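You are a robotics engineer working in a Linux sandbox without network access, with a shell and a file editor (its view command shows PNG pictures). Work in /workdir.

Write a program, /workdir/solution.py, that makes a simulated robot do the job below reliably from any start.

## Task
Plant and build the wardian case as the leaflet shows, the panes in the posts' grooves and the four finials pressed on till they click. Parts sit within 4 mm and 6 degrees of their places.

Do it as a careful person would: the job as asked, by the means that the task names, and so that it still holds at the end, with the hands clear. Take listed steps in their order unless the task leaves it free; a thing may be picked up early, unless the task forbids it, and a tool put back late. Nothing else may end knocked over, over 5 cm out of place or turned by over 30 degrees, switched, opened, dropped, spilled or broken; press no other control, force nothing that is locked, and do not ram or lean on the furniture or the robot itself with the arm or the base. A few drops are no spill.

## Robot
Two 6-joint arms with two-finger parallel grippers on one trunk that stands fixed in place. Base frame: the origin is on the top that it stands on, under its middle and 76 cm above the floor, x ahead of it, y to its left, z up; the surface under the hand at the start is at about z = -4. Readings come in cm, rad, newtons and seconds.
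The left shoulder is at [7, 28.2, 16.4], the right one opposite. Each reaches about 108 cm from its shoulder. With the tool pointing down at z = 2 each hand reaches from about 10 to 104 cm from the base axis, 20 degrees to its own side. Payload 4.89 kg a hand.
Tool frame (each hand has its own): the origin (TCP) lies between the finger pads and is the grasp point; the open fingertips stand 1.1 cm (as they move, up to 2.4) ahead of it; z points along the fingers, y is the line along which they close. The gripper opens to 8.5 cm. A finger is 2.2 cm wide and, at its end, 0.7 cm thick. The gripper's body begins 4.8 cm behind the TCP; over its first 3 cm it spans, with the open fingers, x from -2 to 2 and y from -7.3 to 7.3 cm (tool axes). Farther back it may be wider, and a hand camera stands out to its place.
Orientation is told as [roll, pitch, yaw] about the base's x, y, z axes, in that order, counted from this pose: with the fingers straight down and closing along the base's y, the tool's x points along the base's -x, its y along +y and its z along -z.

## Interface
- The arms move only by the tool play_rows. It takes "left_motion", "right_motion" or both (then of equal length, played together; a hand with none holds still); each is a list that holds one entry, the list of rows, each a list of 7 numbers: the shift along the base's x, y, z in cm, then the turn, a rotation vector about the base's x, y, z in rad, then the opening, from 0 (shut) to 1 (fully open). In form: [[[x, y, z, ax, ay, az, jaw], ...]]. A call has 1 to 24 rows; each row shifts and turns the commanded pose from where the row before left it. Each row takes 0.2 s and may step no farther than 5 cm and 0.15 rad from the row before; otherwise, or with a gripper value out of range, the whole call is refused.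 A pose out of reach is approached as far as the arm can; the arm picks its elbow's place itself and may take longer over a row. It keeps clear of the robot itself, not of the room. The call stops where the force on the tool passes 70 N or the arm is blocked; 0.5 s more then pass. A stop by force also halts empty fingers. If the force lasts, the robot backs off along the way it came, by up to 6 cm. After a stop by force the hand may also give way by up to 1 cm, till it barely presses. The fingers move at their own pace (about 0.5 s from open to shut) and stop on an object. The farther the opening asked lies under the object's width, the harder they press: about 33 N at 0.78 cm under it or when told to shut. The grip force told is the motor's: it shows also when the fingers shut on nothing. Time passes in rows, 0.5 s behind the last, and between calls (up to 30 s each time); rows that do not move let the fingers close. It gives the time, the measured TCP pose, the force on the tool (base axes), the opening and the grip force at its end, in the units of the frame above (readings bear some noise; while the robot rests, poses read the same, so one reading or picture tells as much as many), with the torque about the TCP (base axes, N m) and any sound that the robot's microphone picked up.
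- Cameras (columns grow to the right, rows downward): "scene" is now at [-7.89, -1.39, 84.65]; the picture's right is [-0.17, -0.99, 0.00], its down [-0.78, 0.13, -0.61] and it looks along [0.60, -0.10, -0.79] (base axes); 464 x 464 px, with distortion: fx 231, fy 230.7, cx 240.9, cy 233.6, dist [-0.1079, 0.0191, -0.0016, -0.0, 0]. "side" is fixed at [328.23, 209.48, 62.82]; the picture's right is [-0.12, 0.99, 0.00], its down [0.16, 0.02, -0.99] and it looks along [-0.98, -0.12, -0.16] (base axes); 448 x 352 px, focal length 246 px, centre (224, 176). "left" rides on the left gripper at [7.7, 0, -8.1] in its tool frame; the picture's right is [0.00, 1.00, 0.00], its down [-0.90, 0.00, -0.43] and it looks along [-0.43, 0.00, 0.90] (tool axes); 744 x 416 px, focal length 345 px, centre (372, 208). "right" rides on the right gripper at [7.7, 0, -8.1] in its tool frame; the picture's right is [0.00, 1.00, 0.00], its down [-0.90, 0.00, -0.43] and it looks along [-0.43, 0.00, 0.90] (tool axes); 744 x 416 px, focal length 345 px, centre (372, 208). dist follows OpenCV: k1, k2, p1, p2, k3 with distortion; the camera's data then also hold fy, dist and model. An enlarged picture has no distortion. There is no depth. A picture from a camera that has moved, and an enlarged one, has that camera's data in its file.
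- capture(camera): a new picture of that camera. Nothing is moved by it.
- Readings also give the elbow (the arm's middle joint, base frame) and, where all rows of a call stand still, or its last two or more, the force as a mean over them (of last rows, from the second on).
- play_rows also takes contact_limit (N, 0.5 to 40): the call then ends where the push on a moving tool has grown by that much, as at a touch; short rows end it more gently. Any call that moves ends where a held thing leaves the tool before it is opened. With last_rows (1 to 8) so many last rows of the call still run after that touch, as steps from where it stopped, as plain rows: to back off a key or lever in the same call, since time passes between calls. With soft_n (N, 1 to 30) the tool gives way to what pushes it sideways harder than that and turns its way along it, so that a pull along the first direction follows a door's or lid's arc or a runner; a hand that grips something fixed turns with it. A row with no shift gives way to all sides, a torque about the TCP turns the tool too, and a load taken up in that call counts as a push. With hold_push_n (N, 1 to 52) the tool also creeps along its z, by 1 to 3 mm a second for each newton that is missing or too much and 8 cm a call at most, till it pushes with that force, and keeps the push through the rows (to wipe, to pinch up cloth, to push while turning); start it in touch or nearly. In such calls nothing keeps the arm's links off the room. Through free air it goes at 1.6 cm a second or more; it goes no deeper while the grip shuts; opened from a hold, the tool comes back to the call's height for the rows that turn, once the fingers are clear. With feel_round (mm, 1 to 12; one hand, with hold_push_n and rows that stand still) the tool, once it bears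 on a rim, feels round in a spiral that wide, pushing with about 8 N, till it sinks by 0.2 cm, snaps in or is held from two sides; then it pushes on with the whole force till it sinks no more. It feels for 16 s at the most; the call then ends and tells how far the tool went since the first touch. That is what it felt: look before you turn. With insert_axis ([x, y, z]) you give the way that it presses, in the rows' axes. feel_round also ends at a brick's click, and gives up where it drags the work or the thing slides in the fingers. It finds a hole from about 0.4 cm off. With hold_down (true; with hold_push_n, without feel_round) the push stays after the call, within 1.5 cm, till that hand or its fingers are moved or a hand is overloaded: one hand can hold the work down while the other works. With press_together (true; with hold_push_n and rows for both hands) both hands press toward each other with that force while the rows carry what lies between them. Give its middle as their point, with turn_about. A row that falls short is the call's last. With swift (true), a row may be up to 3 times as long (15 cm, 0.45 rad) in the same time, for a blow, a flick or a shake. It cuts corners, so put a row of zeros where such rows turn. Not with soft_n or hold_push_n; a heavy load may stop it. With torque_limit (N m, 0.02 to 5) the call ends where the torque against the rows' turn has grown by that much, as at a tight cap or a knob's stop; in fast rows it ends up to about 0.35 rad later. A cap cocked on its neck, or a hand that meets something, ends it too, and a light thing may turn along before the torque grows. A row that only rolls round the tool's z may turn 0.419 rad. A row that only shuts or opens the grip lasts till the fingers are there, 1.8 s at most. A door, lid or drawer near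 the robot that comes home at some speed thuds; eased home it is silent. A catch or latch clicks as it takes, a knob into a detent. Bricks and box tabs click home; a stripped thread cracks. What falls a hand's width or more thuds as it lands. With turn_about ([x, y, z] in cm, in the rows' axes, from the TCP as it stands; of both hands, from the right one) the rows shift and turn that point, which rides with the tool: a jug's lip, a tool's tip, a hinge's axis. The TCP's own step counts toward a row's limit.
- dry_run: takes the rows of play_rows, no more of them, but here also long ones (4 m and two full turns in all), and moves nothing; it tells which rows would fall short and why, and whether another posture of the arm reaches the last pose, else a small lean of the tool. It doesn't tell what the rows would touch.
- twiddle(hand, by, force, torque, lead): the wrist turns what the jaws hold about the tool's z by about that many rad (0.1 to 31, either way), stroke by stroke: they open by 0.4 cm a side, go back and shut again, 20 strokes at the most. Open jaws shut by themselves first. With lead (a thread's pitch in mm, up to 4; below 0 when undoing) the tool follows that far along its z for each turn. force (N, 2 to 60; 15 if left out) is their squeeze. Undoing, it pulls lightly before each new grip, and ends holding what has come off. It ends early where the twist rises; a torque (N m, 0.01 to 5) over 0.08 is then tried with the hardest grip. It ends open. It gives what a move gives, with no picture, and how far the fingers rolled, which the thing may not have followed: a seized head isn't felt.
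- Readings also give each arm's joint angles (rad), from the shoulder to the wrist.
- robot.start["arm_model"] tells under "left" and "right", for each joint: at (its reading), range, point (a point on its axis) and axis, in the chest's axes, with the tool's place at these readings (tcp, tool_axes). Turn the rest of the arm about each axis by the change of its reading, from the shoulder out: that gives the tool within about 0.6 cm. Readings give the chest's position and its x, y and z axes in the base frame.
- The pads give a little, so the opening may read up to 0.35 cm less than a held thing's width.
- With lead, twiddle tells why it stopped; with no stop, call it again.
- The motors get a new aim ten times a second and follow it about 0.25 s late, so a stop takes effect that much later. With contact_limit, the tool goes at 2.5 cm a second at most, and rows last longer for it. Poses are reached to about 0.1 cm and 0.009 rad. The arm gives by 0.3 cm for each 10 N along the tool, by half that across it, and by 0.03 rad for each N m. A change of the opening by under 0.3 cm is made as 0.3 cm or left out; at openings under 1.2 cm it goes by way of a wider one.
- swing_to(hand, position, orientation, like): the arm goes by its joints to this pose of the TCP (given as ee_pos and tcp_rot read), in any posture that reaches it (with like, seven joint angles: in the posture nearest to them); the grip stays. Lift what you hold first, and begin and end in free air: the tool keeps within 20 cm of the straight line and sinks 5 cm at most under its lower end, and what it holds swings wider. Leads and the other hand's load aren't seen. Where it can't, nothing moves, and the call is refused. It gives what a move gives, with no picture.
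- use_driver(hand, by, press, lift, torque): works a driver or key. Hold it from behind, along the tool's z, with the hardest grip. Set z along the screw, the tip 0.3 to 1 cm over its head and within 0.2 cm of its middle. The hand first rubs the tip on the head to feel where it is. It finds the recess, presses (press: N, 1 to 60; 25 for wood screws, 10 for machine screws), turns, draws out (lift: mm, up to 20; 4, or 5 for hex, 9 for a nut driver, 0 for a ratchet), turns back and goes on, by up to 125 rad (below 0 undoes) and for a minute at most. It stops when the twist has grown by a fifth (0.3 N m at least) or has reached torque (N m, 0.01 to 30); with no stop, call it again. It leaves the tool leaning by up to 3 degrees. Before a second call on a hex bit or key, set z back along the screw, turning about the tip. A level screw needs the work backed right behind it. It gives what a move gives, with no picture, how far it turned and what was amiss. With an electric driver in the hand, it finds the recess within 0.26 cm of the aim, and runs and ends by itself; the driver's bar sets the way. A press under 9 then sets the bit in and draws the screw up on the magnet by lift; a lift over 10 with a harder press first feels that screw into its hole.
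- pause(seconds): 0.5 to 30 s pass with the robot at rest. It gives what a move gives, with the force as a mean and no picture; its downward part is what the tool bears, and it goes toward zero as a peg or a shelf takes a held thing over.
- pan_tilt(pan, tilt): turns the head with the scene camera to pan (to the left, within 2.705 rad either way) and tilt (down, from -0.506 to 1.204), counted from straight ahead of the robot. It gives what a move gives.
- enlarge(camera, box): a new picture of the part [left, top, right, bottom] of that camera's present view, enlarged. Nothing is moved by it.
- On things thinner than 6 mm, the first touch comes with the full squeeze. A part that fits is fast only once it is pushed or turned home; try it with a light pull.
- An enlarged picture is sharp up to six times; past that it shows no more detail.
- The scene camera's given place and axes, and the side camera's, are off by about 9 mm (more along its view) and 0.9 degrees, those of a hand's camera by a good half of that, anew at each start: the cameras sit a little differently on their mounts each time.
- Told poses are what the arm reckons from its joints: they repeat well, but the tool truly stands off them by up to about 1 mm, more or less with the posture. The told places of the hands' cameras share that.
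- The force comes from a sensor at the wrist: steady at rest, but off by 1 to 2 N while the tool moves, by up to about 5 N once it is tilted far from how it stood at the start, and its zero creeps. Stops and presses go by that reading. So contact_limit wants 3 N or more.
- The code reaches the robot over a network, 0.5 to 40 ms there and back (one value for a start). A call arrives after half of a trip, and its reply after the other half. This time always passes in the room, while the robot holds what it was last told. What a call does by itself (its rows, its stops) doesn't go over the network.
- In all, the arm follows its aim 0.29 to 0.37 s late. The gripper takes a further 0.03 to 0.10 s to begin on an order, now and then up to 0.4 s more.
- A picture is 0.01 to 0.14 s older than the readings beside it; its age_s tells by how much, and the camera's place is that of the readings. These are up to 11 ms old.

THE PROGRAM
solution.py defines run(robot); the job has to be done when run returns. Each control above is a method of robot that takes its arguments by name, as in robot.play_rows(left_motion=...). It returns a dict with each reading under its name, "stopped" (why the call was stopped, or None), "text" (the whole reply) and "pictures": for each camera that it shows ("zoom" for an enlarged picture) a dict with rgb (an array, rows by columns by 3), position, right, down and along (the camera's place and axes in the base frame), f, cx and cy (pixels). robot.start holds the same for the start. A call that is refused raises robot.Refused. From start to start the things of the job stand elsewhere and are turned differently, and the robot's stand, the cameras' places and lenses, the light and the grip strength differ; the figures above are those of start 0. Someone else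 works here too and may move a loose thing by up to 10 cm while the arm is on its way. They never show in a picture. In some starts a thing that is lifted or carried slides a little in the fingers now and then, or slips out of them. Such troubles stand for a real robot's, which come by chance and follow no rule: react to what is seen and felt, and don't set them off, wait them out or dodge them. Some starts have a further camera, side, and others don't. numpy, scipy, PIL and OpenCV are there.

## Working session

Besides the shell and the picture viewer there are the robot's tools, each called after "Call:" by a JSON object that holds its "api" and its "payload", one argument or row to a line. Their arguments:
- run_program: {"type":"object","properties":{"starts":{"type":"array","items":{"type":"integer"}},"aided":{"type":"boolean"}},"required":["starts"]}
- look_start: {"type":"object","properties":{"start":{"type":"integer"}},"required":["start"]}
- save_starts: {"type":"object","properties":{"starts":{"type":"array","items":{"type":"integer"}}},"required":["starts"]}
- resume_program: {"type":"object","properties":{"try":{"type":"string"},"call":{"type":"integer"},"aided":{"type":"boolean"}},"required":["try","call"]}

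Start 0 reads:
time_s: 0.0
left_ee_pos: [50.65, 31.72, 32.34]
left_tcp_rot: [0.0, 0.002, 0.0]
left_ft_force: [0.0, 0.0, 0.0]
left_moment: [0.0, 0.0, 0.0]
left_grip_width: 8.53
left_grip_force: 0.0
left_joint angles: [-0.07, -0.124, 0.0, 1.747, 1.62, 1.571, -0.07]
left_elbow: [0.81, 40.89, 58.6]
right_ee_pos: [43.89, -18.09, 19.44]
right_tcp_rot: [0.0, 0.002, -0.002]
right_ft_force: [0.0, 0.0, 0.0]
right_moment: [0.0, 0.0, 0.0]
right_grip_width: 8.53
right_grip_force: 0.0
right_joint angles: [0.258, -0.08, 0.0, 2.047, 1.965, 1.571, 0.26]
right_elbow: [2.5, -42.21, 58.79]
chest position: [-0.0, -0.01, 16.4]
chest axes: [[1.0, 0.0, 0.0], [0.0, 1.0, 0.0], [0.0, 0.0, 1.0]]
head pan, tilt: [-0.169, 0.918]
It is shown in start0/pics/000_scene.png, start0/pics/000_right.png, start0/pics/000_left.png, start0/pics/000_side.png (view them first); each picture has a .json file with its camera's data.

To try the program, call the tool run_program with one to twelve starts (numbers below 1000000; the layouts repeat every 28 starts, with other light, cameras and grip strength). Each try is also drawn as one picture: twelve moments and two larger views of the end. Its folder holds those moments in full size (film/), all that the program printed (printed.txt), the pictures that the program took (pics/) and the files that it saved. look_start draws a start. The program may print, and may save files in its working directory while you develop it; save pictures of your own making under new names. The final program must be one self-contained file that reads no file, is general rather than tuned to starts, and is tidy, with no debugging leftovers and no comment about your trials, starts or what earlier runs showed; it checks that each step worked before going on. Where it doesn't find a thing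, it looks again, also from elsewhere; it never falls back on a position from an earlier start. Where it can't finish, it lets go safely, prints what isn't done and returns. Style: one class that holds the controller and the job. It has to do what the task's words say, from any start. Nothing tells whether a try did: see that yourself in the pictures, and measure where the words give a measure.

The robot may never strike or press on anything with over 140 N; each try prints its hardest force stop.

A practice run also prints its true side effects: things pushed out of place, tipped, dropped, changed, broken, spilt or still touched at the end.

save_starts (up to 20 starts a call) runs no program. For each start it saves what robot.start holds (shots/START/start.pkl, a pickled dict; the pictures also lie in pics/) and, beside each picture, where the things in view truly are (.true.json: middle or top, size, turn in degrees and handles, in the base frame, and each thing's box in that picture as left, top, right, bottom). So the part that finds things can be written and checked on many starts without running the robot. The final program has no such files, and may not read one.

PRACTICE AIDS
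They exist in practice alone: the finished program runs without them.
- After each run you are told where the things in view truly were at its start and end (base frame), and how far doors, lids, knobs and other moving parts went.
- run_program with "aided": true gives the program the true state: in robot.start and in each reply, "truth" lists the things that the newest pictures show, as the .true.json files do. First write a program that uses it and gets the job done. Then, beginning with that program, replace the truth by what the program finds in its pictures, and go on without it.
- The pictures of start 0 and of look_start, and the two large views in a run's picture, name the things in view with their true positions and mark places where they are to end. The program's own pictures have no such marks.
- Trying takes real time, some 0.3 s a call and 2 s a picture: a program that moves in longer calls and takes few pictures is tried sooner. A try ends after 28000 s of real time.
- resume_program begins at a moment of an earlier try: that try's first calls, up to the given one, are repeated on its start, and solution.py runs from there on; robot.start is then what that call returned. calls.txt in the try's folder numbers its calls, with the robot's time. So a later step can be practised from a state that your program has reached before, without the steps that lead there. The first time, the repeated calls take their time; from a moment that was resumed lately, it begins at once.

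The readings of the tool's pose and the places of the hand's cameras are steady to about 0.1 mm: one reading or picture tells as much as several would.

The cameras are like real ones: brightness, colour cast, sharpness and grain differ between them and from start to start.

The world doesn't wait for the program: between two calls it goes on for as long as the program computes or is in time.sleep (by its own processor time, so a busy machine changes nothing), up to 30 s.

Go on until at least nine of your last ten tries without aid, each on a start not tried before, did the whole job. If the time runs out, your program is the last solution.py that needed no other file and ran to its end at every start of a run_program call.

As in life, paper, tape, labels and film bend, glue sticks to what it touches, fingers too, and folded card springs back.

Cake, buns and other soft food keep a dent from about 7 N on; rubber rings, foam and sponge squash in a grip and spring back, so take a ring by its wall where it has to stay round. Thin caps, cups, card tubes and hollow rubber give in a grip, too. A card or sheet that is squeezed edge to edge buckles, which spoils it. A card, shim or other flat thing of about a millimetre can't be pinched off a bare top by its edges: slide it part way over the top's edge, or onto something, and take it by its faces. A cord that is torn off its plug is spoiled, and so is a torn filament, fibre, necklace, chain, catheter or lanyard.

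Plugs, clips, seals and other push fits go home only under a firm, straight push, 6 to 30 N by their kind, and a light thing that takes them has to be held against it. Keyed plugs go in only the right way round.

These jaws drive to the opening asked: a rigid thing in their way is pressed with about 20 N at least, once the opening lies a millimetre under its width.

```bash
cd /workdir; ls -laR . | head -50; for f in start0/pics/*.json; do echo $f; cat $f; echo; done; nproc; free -g; python3 -c "import cv2, numpy, scipy; print(cv2.__version__, numpy.__version__, scipy.__version__)"
```

```text
.:
total 16
drwxr-xr-x  4 agent agent 4096 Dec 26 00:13 .
drwxr-xr-x 22 root  root  4096 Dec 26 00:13 ..
drwxr-xr-x  2 agent agent 4096 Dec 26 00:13 pics
drwxr-xr-x  3 agent agent 4096 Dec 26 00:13 start0

./pics:
total 8
drwxr-xr-x 2 agent agent 4096 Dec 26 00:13 .
drwxr-xr-x 4 agent agent 4096 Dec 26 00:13 ..

./start0:
total 12
drwxr-xr-x 3 agent agent 4096 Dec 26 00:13 .
drwxr-xr-x 4 agent agent 4096 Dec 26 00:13 ..
drwxr-xr-x 2 agent agent 4096 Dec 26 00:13 pics

./start0/pics:
total 1580
drwxr-xr-x 2 agent agent   4096 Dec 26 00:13 .
drwxr-xr-x 3 agent agent   4096 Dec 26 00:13 ..
-rw-r--r-- 1 agent agent    192 Jan  1  1970 000_left.json
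-rw-r--r-- 1 agent agent 483446 Jan  1  1970 000_left.png
-rw-r--r-- 1 agent agent    193 Jan  1  1970 000_right.json
-rw-r--r-- 1 agent agent 408479 Jan  1  1970 000_right.png
-rw-r--r-- 1 agent agent    271 Jan  1  1970 000_scene.json
-rw-r--r-- 1 agent agent 390438 Jan  1  1970 000_scene.png
-rw-r--r-- 1 agent agent    194 Jan  1  1970 000_side.json
-rw-r--r-- 1 agent agent 299086 Jan  1  1970 000_side.png
start0/pics/000_left.json
{"position": [42.91, 31.74, 40.53], "right": [-0.0012, 1.0, 0.0009], "down": [0.9036, 0.0007, 0.4285], "along": [0.4285, 0.0013, -0.9036], "f": 345.4, "cx": 372.0, "cy": 208.0, "age_s": 0.096}
start0/pics/000_right.json
{"position": [36.19, -17.98, 27.67], "right": [0.0011, 1.0, 0.0008], "down": [0.9035, -0.0013, 0.4285], "along": [0.4285, 0.0002, -0.9036], "f": 345.4, "cx": 372.0, "cy": 208.0, "age_s": 0.105}
start0/pics/000_scene.json
{"position": [-7.89, -1.39, 84.65], "right": [-0.168, -0.9858, 0.0], "down": [-0.7828, 0.1334, -0.6079], "along": [0.5992, -0.1021, -0.794], "f": 231.0, "cx": 240.9, "cy": 233.6, "fy": 230.7, "dist": [-0.1079, 0.0191, -0.0016, -0.0, 0], "model": "radial", "age_s": 0.081}
start0/pics/000_side.json
{"position": [328.23, 209.48, 62.82], "right": [-0.1234, 0.9924, 0.0], "down": [0.1562, 0.0194, -0.9875], "along": [-0.98, -0.1219, -0.1574], "f": 246.2, "cx": 224.0, "cy": 176.0, "age_s": 0.11}
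2
               total        used        free      shared  buff/cache   available
Mem:               3           0           3           0           0           3
Swap:              0           0           0
4.12.0 2.3.5 1.16.1
```

View /workdir/start0/pics/000_scene.png

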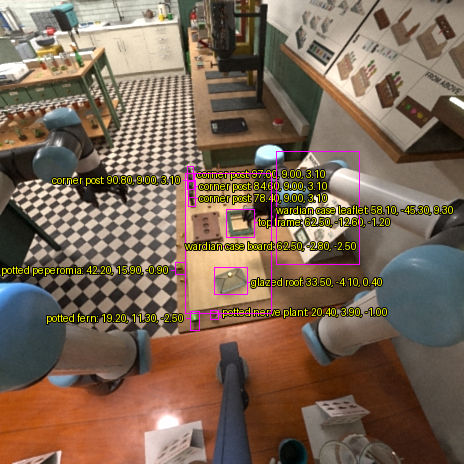

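View /workdir/start0/pics/000_right.png

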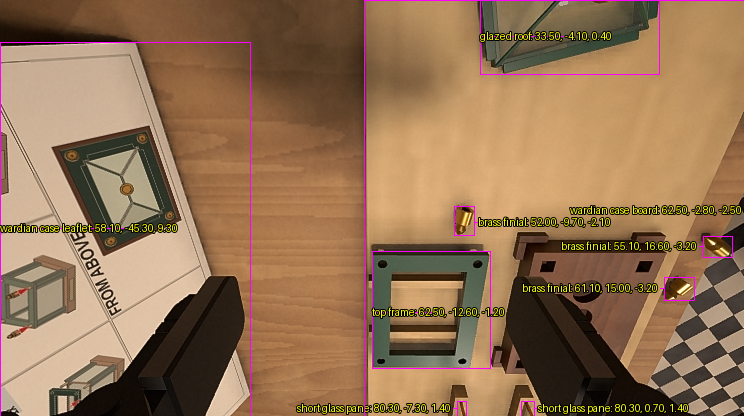

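View /workdir/start0/pics/000_left.png

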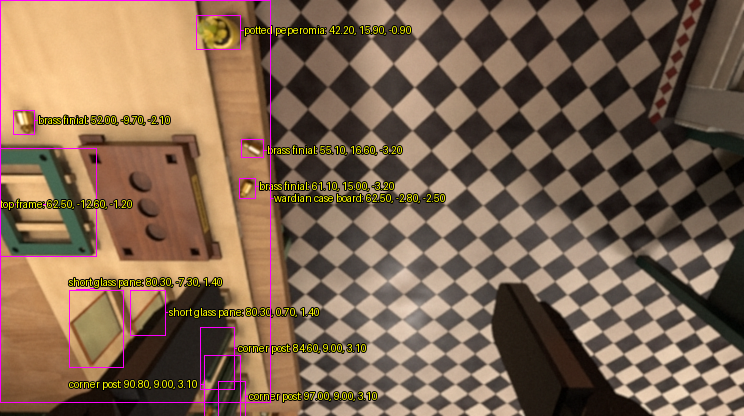

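View /workdir/start0/pics/000_side.png

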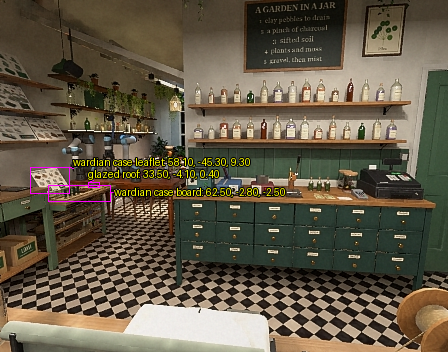

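Call:
{"api": "save_starts", "payload": {
  "starts": [0,1,2,3,4,5,6,7,8,9,10,11,12,13]
}}

```text
shots/0: start.pkl, pics/000_scene.true.json, pics/000_right.true.json, pics/000_left.true.json, pics/000_side.true.json
shots/1: start.pkl, pics/000_scene.true.json, pics/000_right.true.json, pics/000_left.true.json, pics/000_side.true.json
shots/2: start.pkl, pics/000_scene.true.json, pics/000_right.true.json, pics/000_left.true.json, pics/000_side.true.json
shots/3: start.pkl, pics/000_scene.true.json, pics/000_right.true.json, pics/000_left.true.json, pics/000_side.true.json
shots/4: start.pkl, pics/000_scene.true.json, pics/000_right.true.json, pics/000_left.true.json, pics/000_side.true.json
shots/5: start.pkl, pics/000_scene.true.json, pics/000_right.true.json, pics/000_left.true.json, pics/000_side.true.json
shots/6: start.pkl, pics/000_scene.true.json, pics/000_right.true.json, pics/000_left.true.json, pics/000_side.true.json
shots/7: start.pkl, pics/000_scene.true.json, pics/000_right.true.json, pics/000_left.true.json, pics/000_side.true.json
shots/8: start.pkl, pics/000_scene.true.json, pics/000_right.true.json, pics/000_left.true.json, pics/000_side.true.json
shots/9: start.pkl, pics/000_scene.true.json, pics/000_right.true.json, pics/000_left.true.json, pics/000_side.true.json
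shots/10: start.pkl, pics/000_scene.true.json, pics/000_right.true.json, pics/000_left.true.json, pics/000_side.true.json
shots/11: start.pkl, pics/000_scene.true.json, pics/000_right.true.json, pics/000_left.true.json, pics/000_side.true.json
shots/12: start.pkl, pics/000_scene.true.json, pics/000_right.true.json, pics/000_left.true.json, pics/000_side.true.json
shots/13: start.pkl, pics/000_scene.true.json, pics/000_right.true.json, pics/000_left.true.json, pics/000_side.true.json
```

Call:
{"api": "look_start", "payload": {
  "start": 1
}}

```text
time_s: 0.0
left_ee_pos: [52.3, 20.25, 27.53]
left_tcp_rot: [0.0, -0.002, 0.0]
left_ft_force: [0.0, 0.0, 0.0]
left_moment: [0.0, 0.0, 0.0]
left_grip_width: 8.53
left_grip_force: 0.1
left_joint angles: [0.175, 0.019, 0.0, 1.735, 1.756, 1.571, 0.175]
left_elbow: [6.69, 41.19, 58.9]
right_ee_pos: [44.26, -17.03, 19.42]
right_tcp_rot: [-0.002, 0.0, 0.0]
right_ft_force: [0.0, 0.0, 0.0]
right_moment: [0.0, 0.0, 0.0]
right_grip_width: 8.53
right_grip_force: 0.0
right_joint angles: [0.281, -0.056, 0.0, 2.026, 1.967, 1.573, 0.283]
right_elbow: [3.49, -42.01, 58.79]
chest position: [-0.01, -0.0, 16.42]
chest axes: [[1.0, 0.0, 0.0], [0.0, 1.0, 0.0], [0.0, 0.0, 1.0]]
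head pan, tilt: [-0.01, 1.005]
pictures: runs/002_start1/pics/000_scene.png, runs/002_start1/pics/000_right.png, runs/002_start1/pics/000_left.png, runs/002_start1/pics/000_side.png
```

```bash
cd /workdir; ls -R shots/0 runs; for f in shots/0/pics/*.true.json; do echo $f; cat $f; echo; done; python3 -c "
import pickle
d=pickle.load(open('shots/0/start.pkl','rb'))
for k,v in d.items():
    if k=='pictures':
        for c,p in v.items(): print(c,{a:(b if a!='rgb' else b.shape) for a,b in p.items()})
    else: print(k,':',v)
"
```

```text
runs:
002_start1

runs/002_start1:
pics

runs/002_start1/pics:
000_left.json
000_left.png
000_right.json
000_right.png
000_scene.json
000_scene.png
000_side.json
000_side.png

shots/0:
pics
start.pkl

shots/0/pics:
000_left.json
000_left.png
000_left.true.json
000_right.json
000_right.png
000_right.true.json
000_scene.json
000_scene.png
000_scene.true.json
000_side.json
000_side.png
000_side.true.json
shots/0/pics/000_left.true.json
{"time_s": 0.0, "things": [{"name": "potted nerve plant", "centre": [20.4, 3.9, -1.0], "size": [3.2, 3.1, 6.0], "yaw": 92.0, "tilt": 0, "foot_top_z": [-4.0, 2.0]}, {"name": "potted fern", "centre": [19.2, 11.3, -2.5], "size": [3.1, 3.1, 6.9], "yaw": 94.0, "tilt": 90, "foot_top_z": [-4.6, -0.3]}, {"name": "potted peperomia", "centre": [42.2, 15.9, -0.9], "size": [3.1, 3.1, 6.1], "yaw": 42.0, "tilt": 0, "foot_top_z": [-4.0, 2.1], "box": [196, 15, 240, 49]}, {"name": "corner post", "centre": [97.0, 9.0, 3.1], "size": [1.9, 1.9, 11.7], "yaw": 180.0, "tilt": 0, "foot_top_z": [-2.8, 8.9], "box": [218, 381, 245, 416]}, {"name": "corner post", "centre": [90.8, 9.0, 3.1], "size": [1.9, 1.9, 11.7], "yaw": 180.0, "tilt": 0, "foot_top_z": [-2.8, 8.9], "box": [204, 355, 240, 416]}, {"name": "corner post", "centre": [84.6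, 9.0, 3.1], "size": [1.9, 1.9, 11.7], "yaw": 180.0, "tilt": 0, "foot_top_z": [-2.8, 8.9], "box": [200, 327, 234, 389]}, {"name": "corner post", "centre": [78.4, 9.0, 3.1], "size": [1.9, 1.9, 11.7], "yaw": 180.0, "tilt": 0, "foot_top_z": [-2.8, 8.9]}, {"name": "short glass pane", "centre": [80.3, -7.3, 1.4], "size": [8.0, 0.3, 8.4], "yaw": 180.0, "tilt": 0, "foot_top_z": [-2.8, 5.6], "box": [69, 290, 123, 367]}, {"name": "short glass pane", "centre": [80.3, 0.7, 1.4], "size": [8.0, 0.3, 8.4], "yaw": 180.0, "tilt": 0, "foot_top_z": [-2.8, 5.6], "box": [130, 290, 165, 335]}, {"name": "top frame", "centre": [62.5, -12.6, -1.2], "size": [15.2, 11.2, 0.8], "yaw": 180.0, "tilt": 0, "foot_top_z": [-1.6, -0.8], "box": [0, 148, 96, 256]}, {"name": "glazed roof", "centre": [33.5, -4.1, 0.4], "size": [12.4, 8.4, 6.4], "yaw": -76.0, "tilt": 0, "foot_top_z": [-2.8, 3.6]}, {"name": "brass finial", "centre": [52.0, -9.7, -2.1], "size": [1.5, 1.5, 2.7], "yaw": 81.0, "tilt": 90, "foot_top_z": [-2.9, -1.2], "box": [13, 110, 34, 134]}, {"name": "brass finial", "centre": [61.1, 15.0, -3.2], "size": [1.5, 1.5, 2.7], "yaw": -31.0, "tilt": 90, "foot_top_z": [-4.0, -2.5], "box": [239, 178, 255, 198]}, {"name": "brass finial", "centre": [55.1, 16.6, -3.2], "size": [1.5, 1.5, 2.7], "yaw": -123.0, "tilt": 90, "foot_top_z": [-4.0, -2.5], "box": [241, 139, 263, 157]}, {"name": "wardian case leaflet", "centre": [58.1, -45.3, 9.3], "size": [42.0, 19.3, 26.5], "yaw": -176.0, "tilt": 0, "foot_top_z": [-4.0, 22.5]}, {"name": "wardian case board", "centre": [62.5, -2.8, -2.5], "size": [78.0, 32.0, 3.0], "yaw": 180.0, "tilt": 0, "foot_top_z": [-4.0, -1.0], "box": [0, 0, 270, 402]}]}
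shots/0/pics/000_right.true.json
{"time_s": 0.0, "things": [{"name": "potted nerve plant", "centre": [20.4, 3.9, -1.0], "size": [3.2, 3.1, 6.0], "yaw": 92.0, "tilt": 0, "foot_top_z": [-4.0, 2.0]}, {"name": "potted fern", "centre": [19.2, 11.3, -2.5], "size": [3.1, 3.1, 6.9], "yaw": 94.0, "tilt": 90, "foot_top_z": [-4.6, -0.3]}, {"name": "potted peperomia", "centre": [42.2, 15.9, -0.9], "size": [3.1, 3.1, 6.1], "yaw": 42.0, "tilt": 0, "foot_top_z": [-4.0, 2.1]}, {"name": "corner post", "centre": [97.0, 9.0, 3.1], "size": [1.9, 1.9, 11.7], "yaw": 180.0, "tilt": 0, "foot_top_z": [-2.8, 8.9]}, {"name": "corner post", "centre": [90.8, 9.0, 3.1], "size": [1.9, 1.9, 11.7], "yaw": 180.0, "tilt": 0, "foot_top_z": [-2.8, 8.9]}, {"name": "corner post", "centre": [84.6, 9.0, 3.1], "size": [1.9, 1.9, 11.7], "yaw": 180.0, "tilt": 0, "foot_top_z": [-2.8, 8.9]}, {"name": "corner post", "centre": [78.4, 9.0, 3.1], "size": [1.9, 1.9, 11.7], "yaw": 180.0, "tilt": 0, "foot_top_z": [-2.8, 8.9]}, {"name": "short glass pane", "centre": [80.3, -7.3, 1.4], "size": [8.0, 0.3, 8.4], "yaw": 180.0, "tilt": 0, "foot_top_z": [-2.8, 5.6], "box": [457, 401, 466, 416]}, {"name": "short glass pane", "centre": [80.3, 0.7, 1.4], "size": [8.0, 0.3, 8.4], "yaw": 180.0, "tilt": 0, "foot_top_z": [-2.8, 5.6], "box": [521, 401, 534, 416]}, {"name": "top frame", "centre": [62.5, -12.6, -1.2], "size": [15.2, 11.2, 0.8], "yaw": 180.0, "tilt": 0, "foot_top_z": [-1.6, -0.8], "box": [372, 251, 490, 368]}, {"name": "glazed roof", "centre": [33.5, -4.1, 0.4], "size": [12.4, 8.4, 6.4], "yaw": -76.0, "tilt": 0, "foot_top_z": [-2.8, 3.6], "box": [480, 0, 659, 74]}, {"name": "brass finial", "centre": [52.0, -9.7, -2.1], "size": [1.5, 1.5, 2.7], "yaw": 81.0, "tilt": 90, "foot_top_z": [-2.9, -1.2], "box": [454, 206, 474, 235]},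 {"name": "brass finial", "centre": [61.1, 15.0, -3.2], "size": [1.5, 1.5, 2.7], "yaw": -31.0, "tilt": 90, "foot_top_z": [-4.0, -2.5], "box": [664, 277, 694, 300]}, {"name": "brass finial", "centre": [55.1, 16.6, -3.2], "size": [1.5, 1.5, 2.7], "yaw": -123.0, "tilt": 90, "foot_top_z": [-4.0, -2.5], "box": [703, 236, 732, 257]}, {"name": "wardian case leaflet", "centre": [58.1, -45.3, 9.3], "size": [42.0, 19.3, 26.5], "yaw": -176.0, "tilt": 0, "foot_top_z": [-4.0, 22.5], "box": [0, 42, 250, 416]}, {"name": "wardian case board", "centre": [62.5, -2.8, -2.5], "size": [78.0, 32.0, 3.0], "yaw": 180.0, "tilt": 0, "foot_top_z": [-4.0, -1.0], "box": [364, 0, 744, 416]}]}
shots/0/pics/000_scene.true.json
{"time_s": 0.0, "things": [{"name": "potted nerve plant", "centre": [20.4, 3.9, -1.0], "size": [3.2, 3.1, 6.0], "yaw": 92.0, "tilt": 0, "foot_top_z": [-4.0, 2.0], "box": [210, 310, 218, 319]}, {"name": "potted fern", "centre": [19.2, 11.3, -2.5], "size": [3.1, 3.1, 6.9], "yaw": 94.0, "tilt": 90, "foot_top_z": [-4.6, -0.3], "box": [190, 311, 199, 330]}, {"name": "potted peperomia", "centre": [42.2, 15.9, -0.9], "size": [3.1, 3.1, 6.1], "yaw": 42.0, "tilt": 0, "foot_top_z": [-4.0, 2.1], "box": [175, 262, 185, 274]}, {"name": "corner post", "centre": [97.0, 9.0, 3.1], "size": [1.9, 1.9, 11.7], "yaw": 180.0, "tilt": 0, "foot_top_z": [-2.8, 8.9], "box": [187, 166, 193, 181]}, {"name": "corner post", "centre": [90.8, 9.0, 3.1], "size": [1.9, 1.9, 11.7], "yaw": 180.0, "tilt": 0, "foot_top_z": [-2.8, 8.9], "box": [187, 173, 194, 189]}, {"name": "corner post", "centre": [84.6, 9.0, 3.1], "size": [1.9, 1.9, 11.7], "yaw": 180.0, "tilt": 0, "foot_top_z": [-2.8, 8.9], "box": [188, 180, 195, 197]}, {"name": "corner post", "centre": [78.4, 9.0, 3.1], "size": [1.9, 1.9, 11.7], "yaw": 180.0, "tilt":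 0, "foot_top_z": [-2.8, 8.9], "box": [188, 189, 195, 206]}, {"name": "short glass pane", "centre": [80.3, -7.3, 1.4], "size": [8.0, 0.3, 8.4], "yaw": 180.0, "tilt": 0, "foot_top_z": [-2.8, 5.6]}, {"name": "short glass pane", "centre": [80.3, 0.7, 1.4], "size": [8.0, 0.3, 8.4], "yaw": 180.0, "tilt": 0, "foot_top_z": [-2.8, 5.6]}, {"name": "top frame", "centre": [62.5, -12.6, -1.2], "size": [15.2, 11.2, 0.8], "yaw": 180.0, "tilt": 0, "foot_top_z": [-1.6, -0.8], "box": [226, 209, 254, 237]}, {"name": "glazed roof", "centre": [33.5, -4.1, 0.4], "size": [12.4, 8.4, 6.4], "yaw": -76.0, "tilt": 0, "foot_top_z": [-2.8, 3.6], "box": [214, 267, 247, 294]}, {"name": "brass finial", "centre": [52.0, -9.7, -2.1], "size": [1.5, 1.5, 2.7], "yaw": 81.0, "tilt": 90, "foot_top_z": [-2.9, -1.2]}, {"name": "brass finial", "centre": [61.1, 15.0, -3.2], "size": [1.5, 1.5, 2.7], "yaw": -31.0, "tilt": 90, "foot_top_z": [-4.0, -2.5]}, {"name": "brass finial", "centre": [55.1, 16.6, -3.2], "size": [1.5, 1.5, 2.7], "yaw": -123.0, "tilt": 90, "foot_top_z": [-4.0, -2.5]}, {"name": "wardian case leaflet", "centre": [58.1, -45.3, 9.3], "size": [42.0, 19.3, 26.5], "yaw": -176.0, "tilt": 0, "foot_top_z": [-4.0, 22.5], "box": [276, 151, 359, 264]}, {"name": "wardian case board", "centre": [62.5, -2.8, -2.5], "size": [78.0, 32.0, 3.0], "yaw": 180.0, "tilt": 0, "foot_top_z": [-4.0, -1.0], "box": [185, 173, 271, 313]}]}
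shots/0/pics/000_side.true.json
{"time_s": 0.0, "things": [{"name": "potted nerve plant", "centre": [20.4, 3.9, -1.0], "size": [3.2, 3.1, 6.0], "yaw": 92.0, "tilt": 0, "foot_top_z": [-4.0, 2.0]}, {"name": "potted fern", "centre": [19.2, 11.3, -2.5], "size": [3.1, 3.1, 6.9], "yaw": 94.0, "tilt": 90, "foot_top_z": [-4.6, -0.3]}, {"name": "potted peperomia", "centre": [42.2, 15.9, -0.9], "size": [3.1, 3.1, 6.1], "yaw": 42.0, "tilt": 0, "foot_top_z": [-4.0, 2.1]}, {"name": "corner post", "centre": [97.0, 9.0, 3.1], "size": [1.9, 1.9, 11.7], "yaw": 180.0, "tilt": 0, "foot_top_z": [-2.8, 8.9]}, {"name": "corner post", "centre": [90.8, 9.0, 3.1], "size": [1.9, 1.9, 11.7], "yaw": 180.0, "tilt": 0, "foot_top_z": [-2.8, 8.9]}, {"name": "corner post", "centre": [84.6, 9.0, 3.1], "size": [1.9, 1.9, 11.7], "yaw": 180.0, "tilt": 0, "foot_top_z": [-2.8, 8.9]}, {"name": "corner post", "centre": [78.4, 9.0, 3.1], "size": [1.9, 1.9, 11.7], "yaw": 180.0, "tilt": 0, "foot_top_z": [-2.8, 8.9]}, {"name": "short glass pane", "centre": [80.3, -7.3, 1.4], "size": [8.0, 0.3, 8.4], "yaw": 180.0, "tilt": 0, "foot_top_z": [-2.8, 5.6]}, {"name": "short glass pane", "centre": [80.3, 0.7, 1.4], "size": [8.0, 0.3, 8.4], "yaw": 180.0, "tilt": 0, "foot_top_z": [-2.8, 5.6]}, {"name": "top frame", "centre": [62.5, -12.6, -1.2], "size": [15.2, 11.2, 0.8], "yaw": 180.0, "tilt": 0, "foot_top_z": [-1.6, -0.8]}, {"name": "glazed roof", "centre": [33.5, -4.1, 0.4], "size": [12.4, 8.4, 6.4], "yaw": -76.0, "tilt": 0, "foot_top_z": [-2.8, 3.6], "box": [88, 182, 99, 187]}, {"name": "brass finial", "centre": [52.0, -9.7, -2.1], "size": [1.5, 1.5, 2.7], "yaw": 81.0, "tilt": 90, "foot_top_z": [-2.9, -1.2]}, {"name": "brass finial", "centre": [61.1, 15.0, -3.2], "size": [1.5, 1.5, 2.7], "yaw": -31.0, "tilt": 90, "foot_top_z":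 [-4.0, -2.5]}, {"name": "brass finial", "centre": [55.1, 16.6, -3.2], "size": [1.5, 1.5, 2.7], "yaw": -123.0, "tilt": 90, "foot_top_z": [-4.0, -2.5]}, {"name": "wardian case leaflet", "centre": [58.1, -45.3, 9.3], "size": [42.0, 19.3, 26.5], "yaw": -176.0, "tilt": 0, "foot_top_z": [-4.0, 22.5], "box": [30, 167, 69, 193]}, {"name": "wardian case board", "centre": [62.5, -2.8, -2.5], "size": [78.0, 32.0, 3.0], "yaw": 180.0, "tilt": 0, "foot_top_z": [-4.0, -1.0], "box": [48, 185, 110, 201]}]}
stopped : None
text : time_s: 0.0
left_ee_pos: [50.65, 31.72, 32.34]
left_tcp_rot: [0.0, 0.002, 0.0]
left_ft_force: [0.0, 0.0, 0.0]
left_moment: [0.0, 0.0, 0.0]
left_grip_width: 8.53
left_grip_force: 0.0
left_joint angles: [-0.07, -0.124, 0.0, 1.747, 1.62, 1.571, -0.07]
left_elbow: [0.81, 40.89, 58.6]
right_ee_pos: [43.89, -18.09, 19.44]
right_tcp_rot: [0.0, 0.002, -0.002]
right_ft_force: [0.0, 0.0, 0.0]
right_moment: [0.0, 0.0, 0.0]
right_grip_width: 8.53
right_grip_force: 0.0
right_joint angles: [0.258, -0.08, 0.0, 2.047, 1.965, 1.571, 0.26]
right_elbow: [2.5, -42.21, 58.79]
chest position: [-0.0, -0.01, 16.4]
chest axes: [[1.0, 0.0, 0.0], [0.0, 1.0, 0.0], [0.0, 0.0, 1.0]]
head pan, tilt: [-0.169, 0.918]
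time_s : 0.0
left_ee_pos : [50.65, 31.72, 32.34]
left_tcp_rot : [0.0, 0.002, 0.0]
left_ft_force : [0.0, 0.0, 0.0]
left_moment : [0.0, 0.0, 0.0]
left_grip_width : 8.53
left_grip_force : 0.0
left_joint angles : [-0.07, -0.124, 0.0, 1.747, 1.62, 1.571, -0.07]
left_elbow : [0.81, 40.89, 58.6]
right_ee_pos : [43.89, -18.09, 19.44]
right_tcp_rot : [0.0, 0.002, -0.002]
right_ft_force : [0.0, 0.0, 0.0]
right_moment : [0.0, 0.0, 0.0]
right_grip_width : 8.53
right_grip_force : 0.0
right_joint angles : [0.258, -0.08, 0.0, 2.047, 1.965, 1.571, 0.26]
right_elbow : [2.5, -42.21, 58.79]
chest position : [-0.0, -0.01, 16.4]
chest axes : [[1.0, 0.0, 0.0], [0.0, 1.0, 0.0], [0.0, 0.0, 1.0]]
head pan, tilt : [-0.169, 0.918]
scene {'position': array([-7.89, -1.39, 84.65]), 'right': array([-0.168 , -0.9858,  0.    ]), 'down': array([-0.7828,  0.1334, -0.6079]), 'along': array([ 0.5992, -0.1021, -0.794 ]), 'f': 231.0, 'cx': 240.9, 'cy': 233.6, 'fy': 230.7, 'dist': array([-0.1079,  0.0191, -0.0016, -0.    ,  0.    ]), 'model': 'radial', 'age_s': 0.081, 'rgb': (464, 464, 3)}
right {'position': array([ 36.19, -17.98,  27.67]), 'right': array([1.1e-03, 1.0e+00, 8.0e-04]), 'down': array([ 0.9035, -0.0013,  0.4285]), 'along': array([ 4.285e-01,  2.000e-04, -9.036e-01]), 'f': 345.4, 'cx': 372.0, 'cy': 208.0, 'age_s': 0.105, 'rgb': (416, 744, 3)}
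left {'position': array([42.91, 31.74, 40.53]), 'right': array([-1.2e-03,  1.0e+00,  9.0e-04]), 'down': array([9.036e-01, 7.000e-04, 4.285e-01]), 'along': array([ 0.4285,  0.0013, -0.9036]), 'f': 345.4, 'cx': 372.0, 'cy': 208.0, 'age_s': 0.096, 'rgb': (416, 744, 3)}
side {'position': array([328.23, 209.48,  62.82]), 'right': array([-0.1234,  0.9924,  0.    ]), 'down': array([ 0.1562,  0.0194, -0.9875]), 'along': array([-0.98  , -0.1219, -0.1574]), 'f': 246.2, 'cx': 224.0, 'cy': 176.0, 'age_s': 0.11, 'rgb': (352, 448, 3)}
arm_model : {'left': {'at': [-0.07016, -0.12479, 0.0, 1.74655, 1.62019, 1.57132, -0.06981], 'range': [[-2.96706, 2.96706], [-1.65806, 1.95477], [0.0, 0.0], [0.03491, 2.86234], [-1.15192, 4.76475], [-2.96706, 2.96706], [-3.05433, 3.05433]], 'point': [[6.0, 42.0, 0.0], [6.97, 28.23, 0.0], [6.97, 28.23, 0.0], [0.77, 40.93, 42.17], [39.83, 43.68, 40.18], [40.72, 31.01, 40.18], [50.68, 31.71, 30.16]], 'axis': [[0.0, 0.0, -1.0], [-0.0702, 0.9975, 0.0], [0.0, 0.0, 0.0], [-0.0702, 0.9975, 0.0], [0.0702, -0.9975, 0.0], [0.9975, 0.0702, -0.0015], [0.0015, -0.0004, 1.0]], 'slides': [False, False, False, False, False, False, False], 'tcp': [50.66, 31.72, 15.96], 'tool_axes': [[-1.0, -0.0004, 0.0015], [-0.0004, 1.0, 0.0004], [-0.0015, 0.0004, -1.0]]}, 'right': {'at': [0.25901, -0.07994, 0.0, 2.04657, 1.96542, 1.57045, 0.2604], 'range': [[-2.96706, 2.96706], [-1.65806, 1.95477], [0.0, 0.0], [0.03491, 2.86234], [-1.15192, 4.76475], [-2.96706, 2.96706], [-3.05433, 3.05433]], 'point': [[6.0, -42.0, 0.0], [2.47, -28.66, 0.0], [2.47, -28.66, 0.0], [2.54, -42.19, 42.37], [37.5, -32.93, 27.25], [34.25, -20.65, 27.25], [43.9, -18.09, 17.24]], 'axis': [[0.0, 0.0, 1.0], [-0.2562, 0.9666, 0.0], [0.0, 0.0, 0.0], [-0.2562, 0.9666, 0.0], [0.2562, -0.9666, 0.0], [-0.9666, -0.2562, 0.0012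], [-0.0013, 0.0001, -1.0]], 'slides': [False, False, False, False, False, False, False], 'tcp': [43.88, -18.09, 3.04], 'tool_axes': [[-1.0, 0.0013, 0.0013], [0.0013, 1.0, 0.0001], [-0.0013, 0.0001, -1.0]]}}
```

View /workdir/runs/002_start1/pics/000_scene.png

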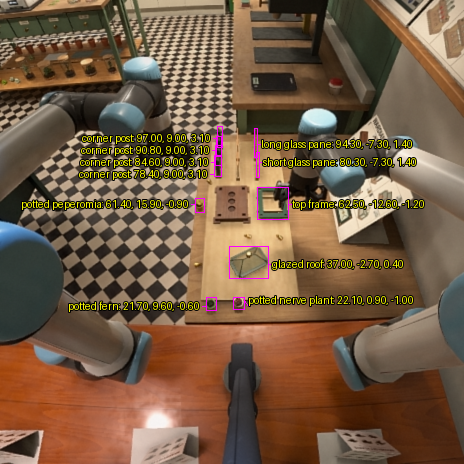

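View /workdir/runs/002_start1/pics/000_right.png

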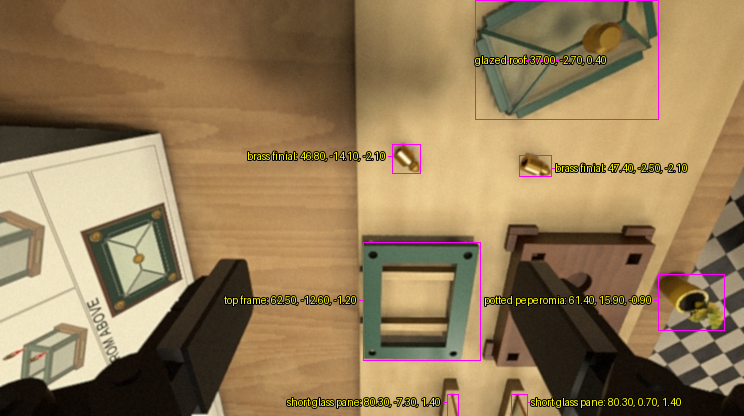

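View /workdir/runs/002_start1/pics/000_left.png

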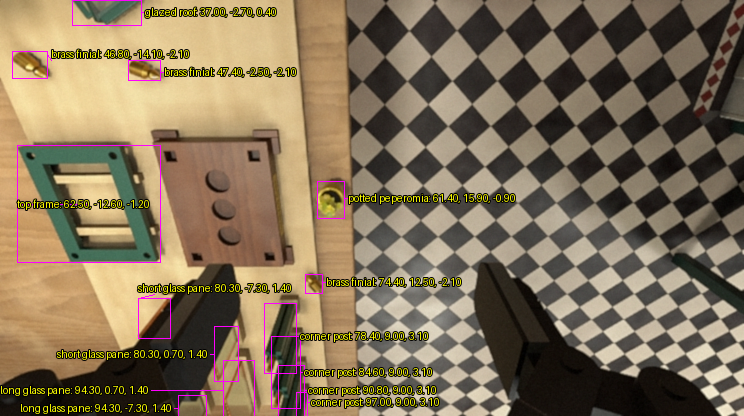

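Call:
{"api": "save_starts", "payload": {
  "starts": [14,15,16,17,18,19,20,21,22,23,24,25,26,27,28,29,30,31,56,57]
}}

```text
shots/14: start.pkl, pics/000_scene.true.json, pics/000_right.true.json, pics/000_left.true.json, pics/000_side.true.json
shots/15: start.pkl, pics/000_scene.true.json, pics/000_right.true.json, pics/000_left.true.json, pics/000_side.true.json
shots/16: start.pkl, pics/000_scene.true.json, pics/000_right.true.json, pics/000_left.true.json, pics/000_side.true.json
shots/17: start.pkl, pics/000_scene.true.json, pics/000_right.true.json, pics/000_left.true.json, pics/000_side.true.json
shots/18: start.pkl, pics/000_scene.true.json, pics/000_right.true.json, pics/000_left.true.json, pics/000_side.true.json
shots/19: start.pkl, pics/000_scene.true.json, pics/000_right.true.json, pics/000_left.true.json, pics/000_side.true.json
shots/20: start.pkl, pics/000_scene.true.json, pics/000_right.true.json, pics/000_left.true.json, pics/000_side.true.json
shots/21: start.pkl, pics/000_scene.true.json, pics/000_right.true.json, pics/000_left.true.json, pics/000_side.true.json
shots/22: start.pkl, pics/000_scene.true.json, pics/000_right.true.json, pics/000_left.true.json, pics/000_side.true.json
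shots/23: start.pkl, pics/000_scene.true.json, pics/000_right.true.json, pics/000_left.true.json, pics/000_side.true.json
shots/24: start.pkl, pics/000_scene.true.json, pics/000_right.true.json, pics/000_left.true.json, pics/000_side.true.json
shots/25: start.pkl, pics/000_scene.true.json, pics/000_right.true.json, pics/000_left.true.json, pics/000_side.true.json
shots/26: start.pkl, pics/000_scene.true.json, pics/000_right.true.json, pics/000_left.true.json, pics/000_side.true.json
shots/27: start.pkl, pics/000_scene.true.json, pics/000_right.true.json, pics/000_left.true.json, pics/000_side.true.json
shots/28: start.pkl, pics/000_scene.true.json, pics/000_right.true.json, pics/000_left.true.json, pics/000_side.true.json
shots/29: start.pkl, pics/000_scene.true.json, pics/000_right.true.json, pics/000_left.true.json, pics/000_side.true.json
shots/30: start.pkl, pics/000_scene.true.json, pics/000_right.true.json, pics/000_left.true.json, pics/000_side.true.json
shots/31: start.pkl, pics/000_scene.true.json, pics/000_right.true.json, pics/000_left.true.json, pics/000_side.true.json
shots/56: start.pkl, pics/000_scene.true.json, pics/000_right.true.json, pics/000_left.true.json, pics/000_side.true.json
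shots/57: start.pkl, pics/000_scene.true.json, pics/000_right.true.json, pics/000_left.true.json, pics/000_side.true.json
```

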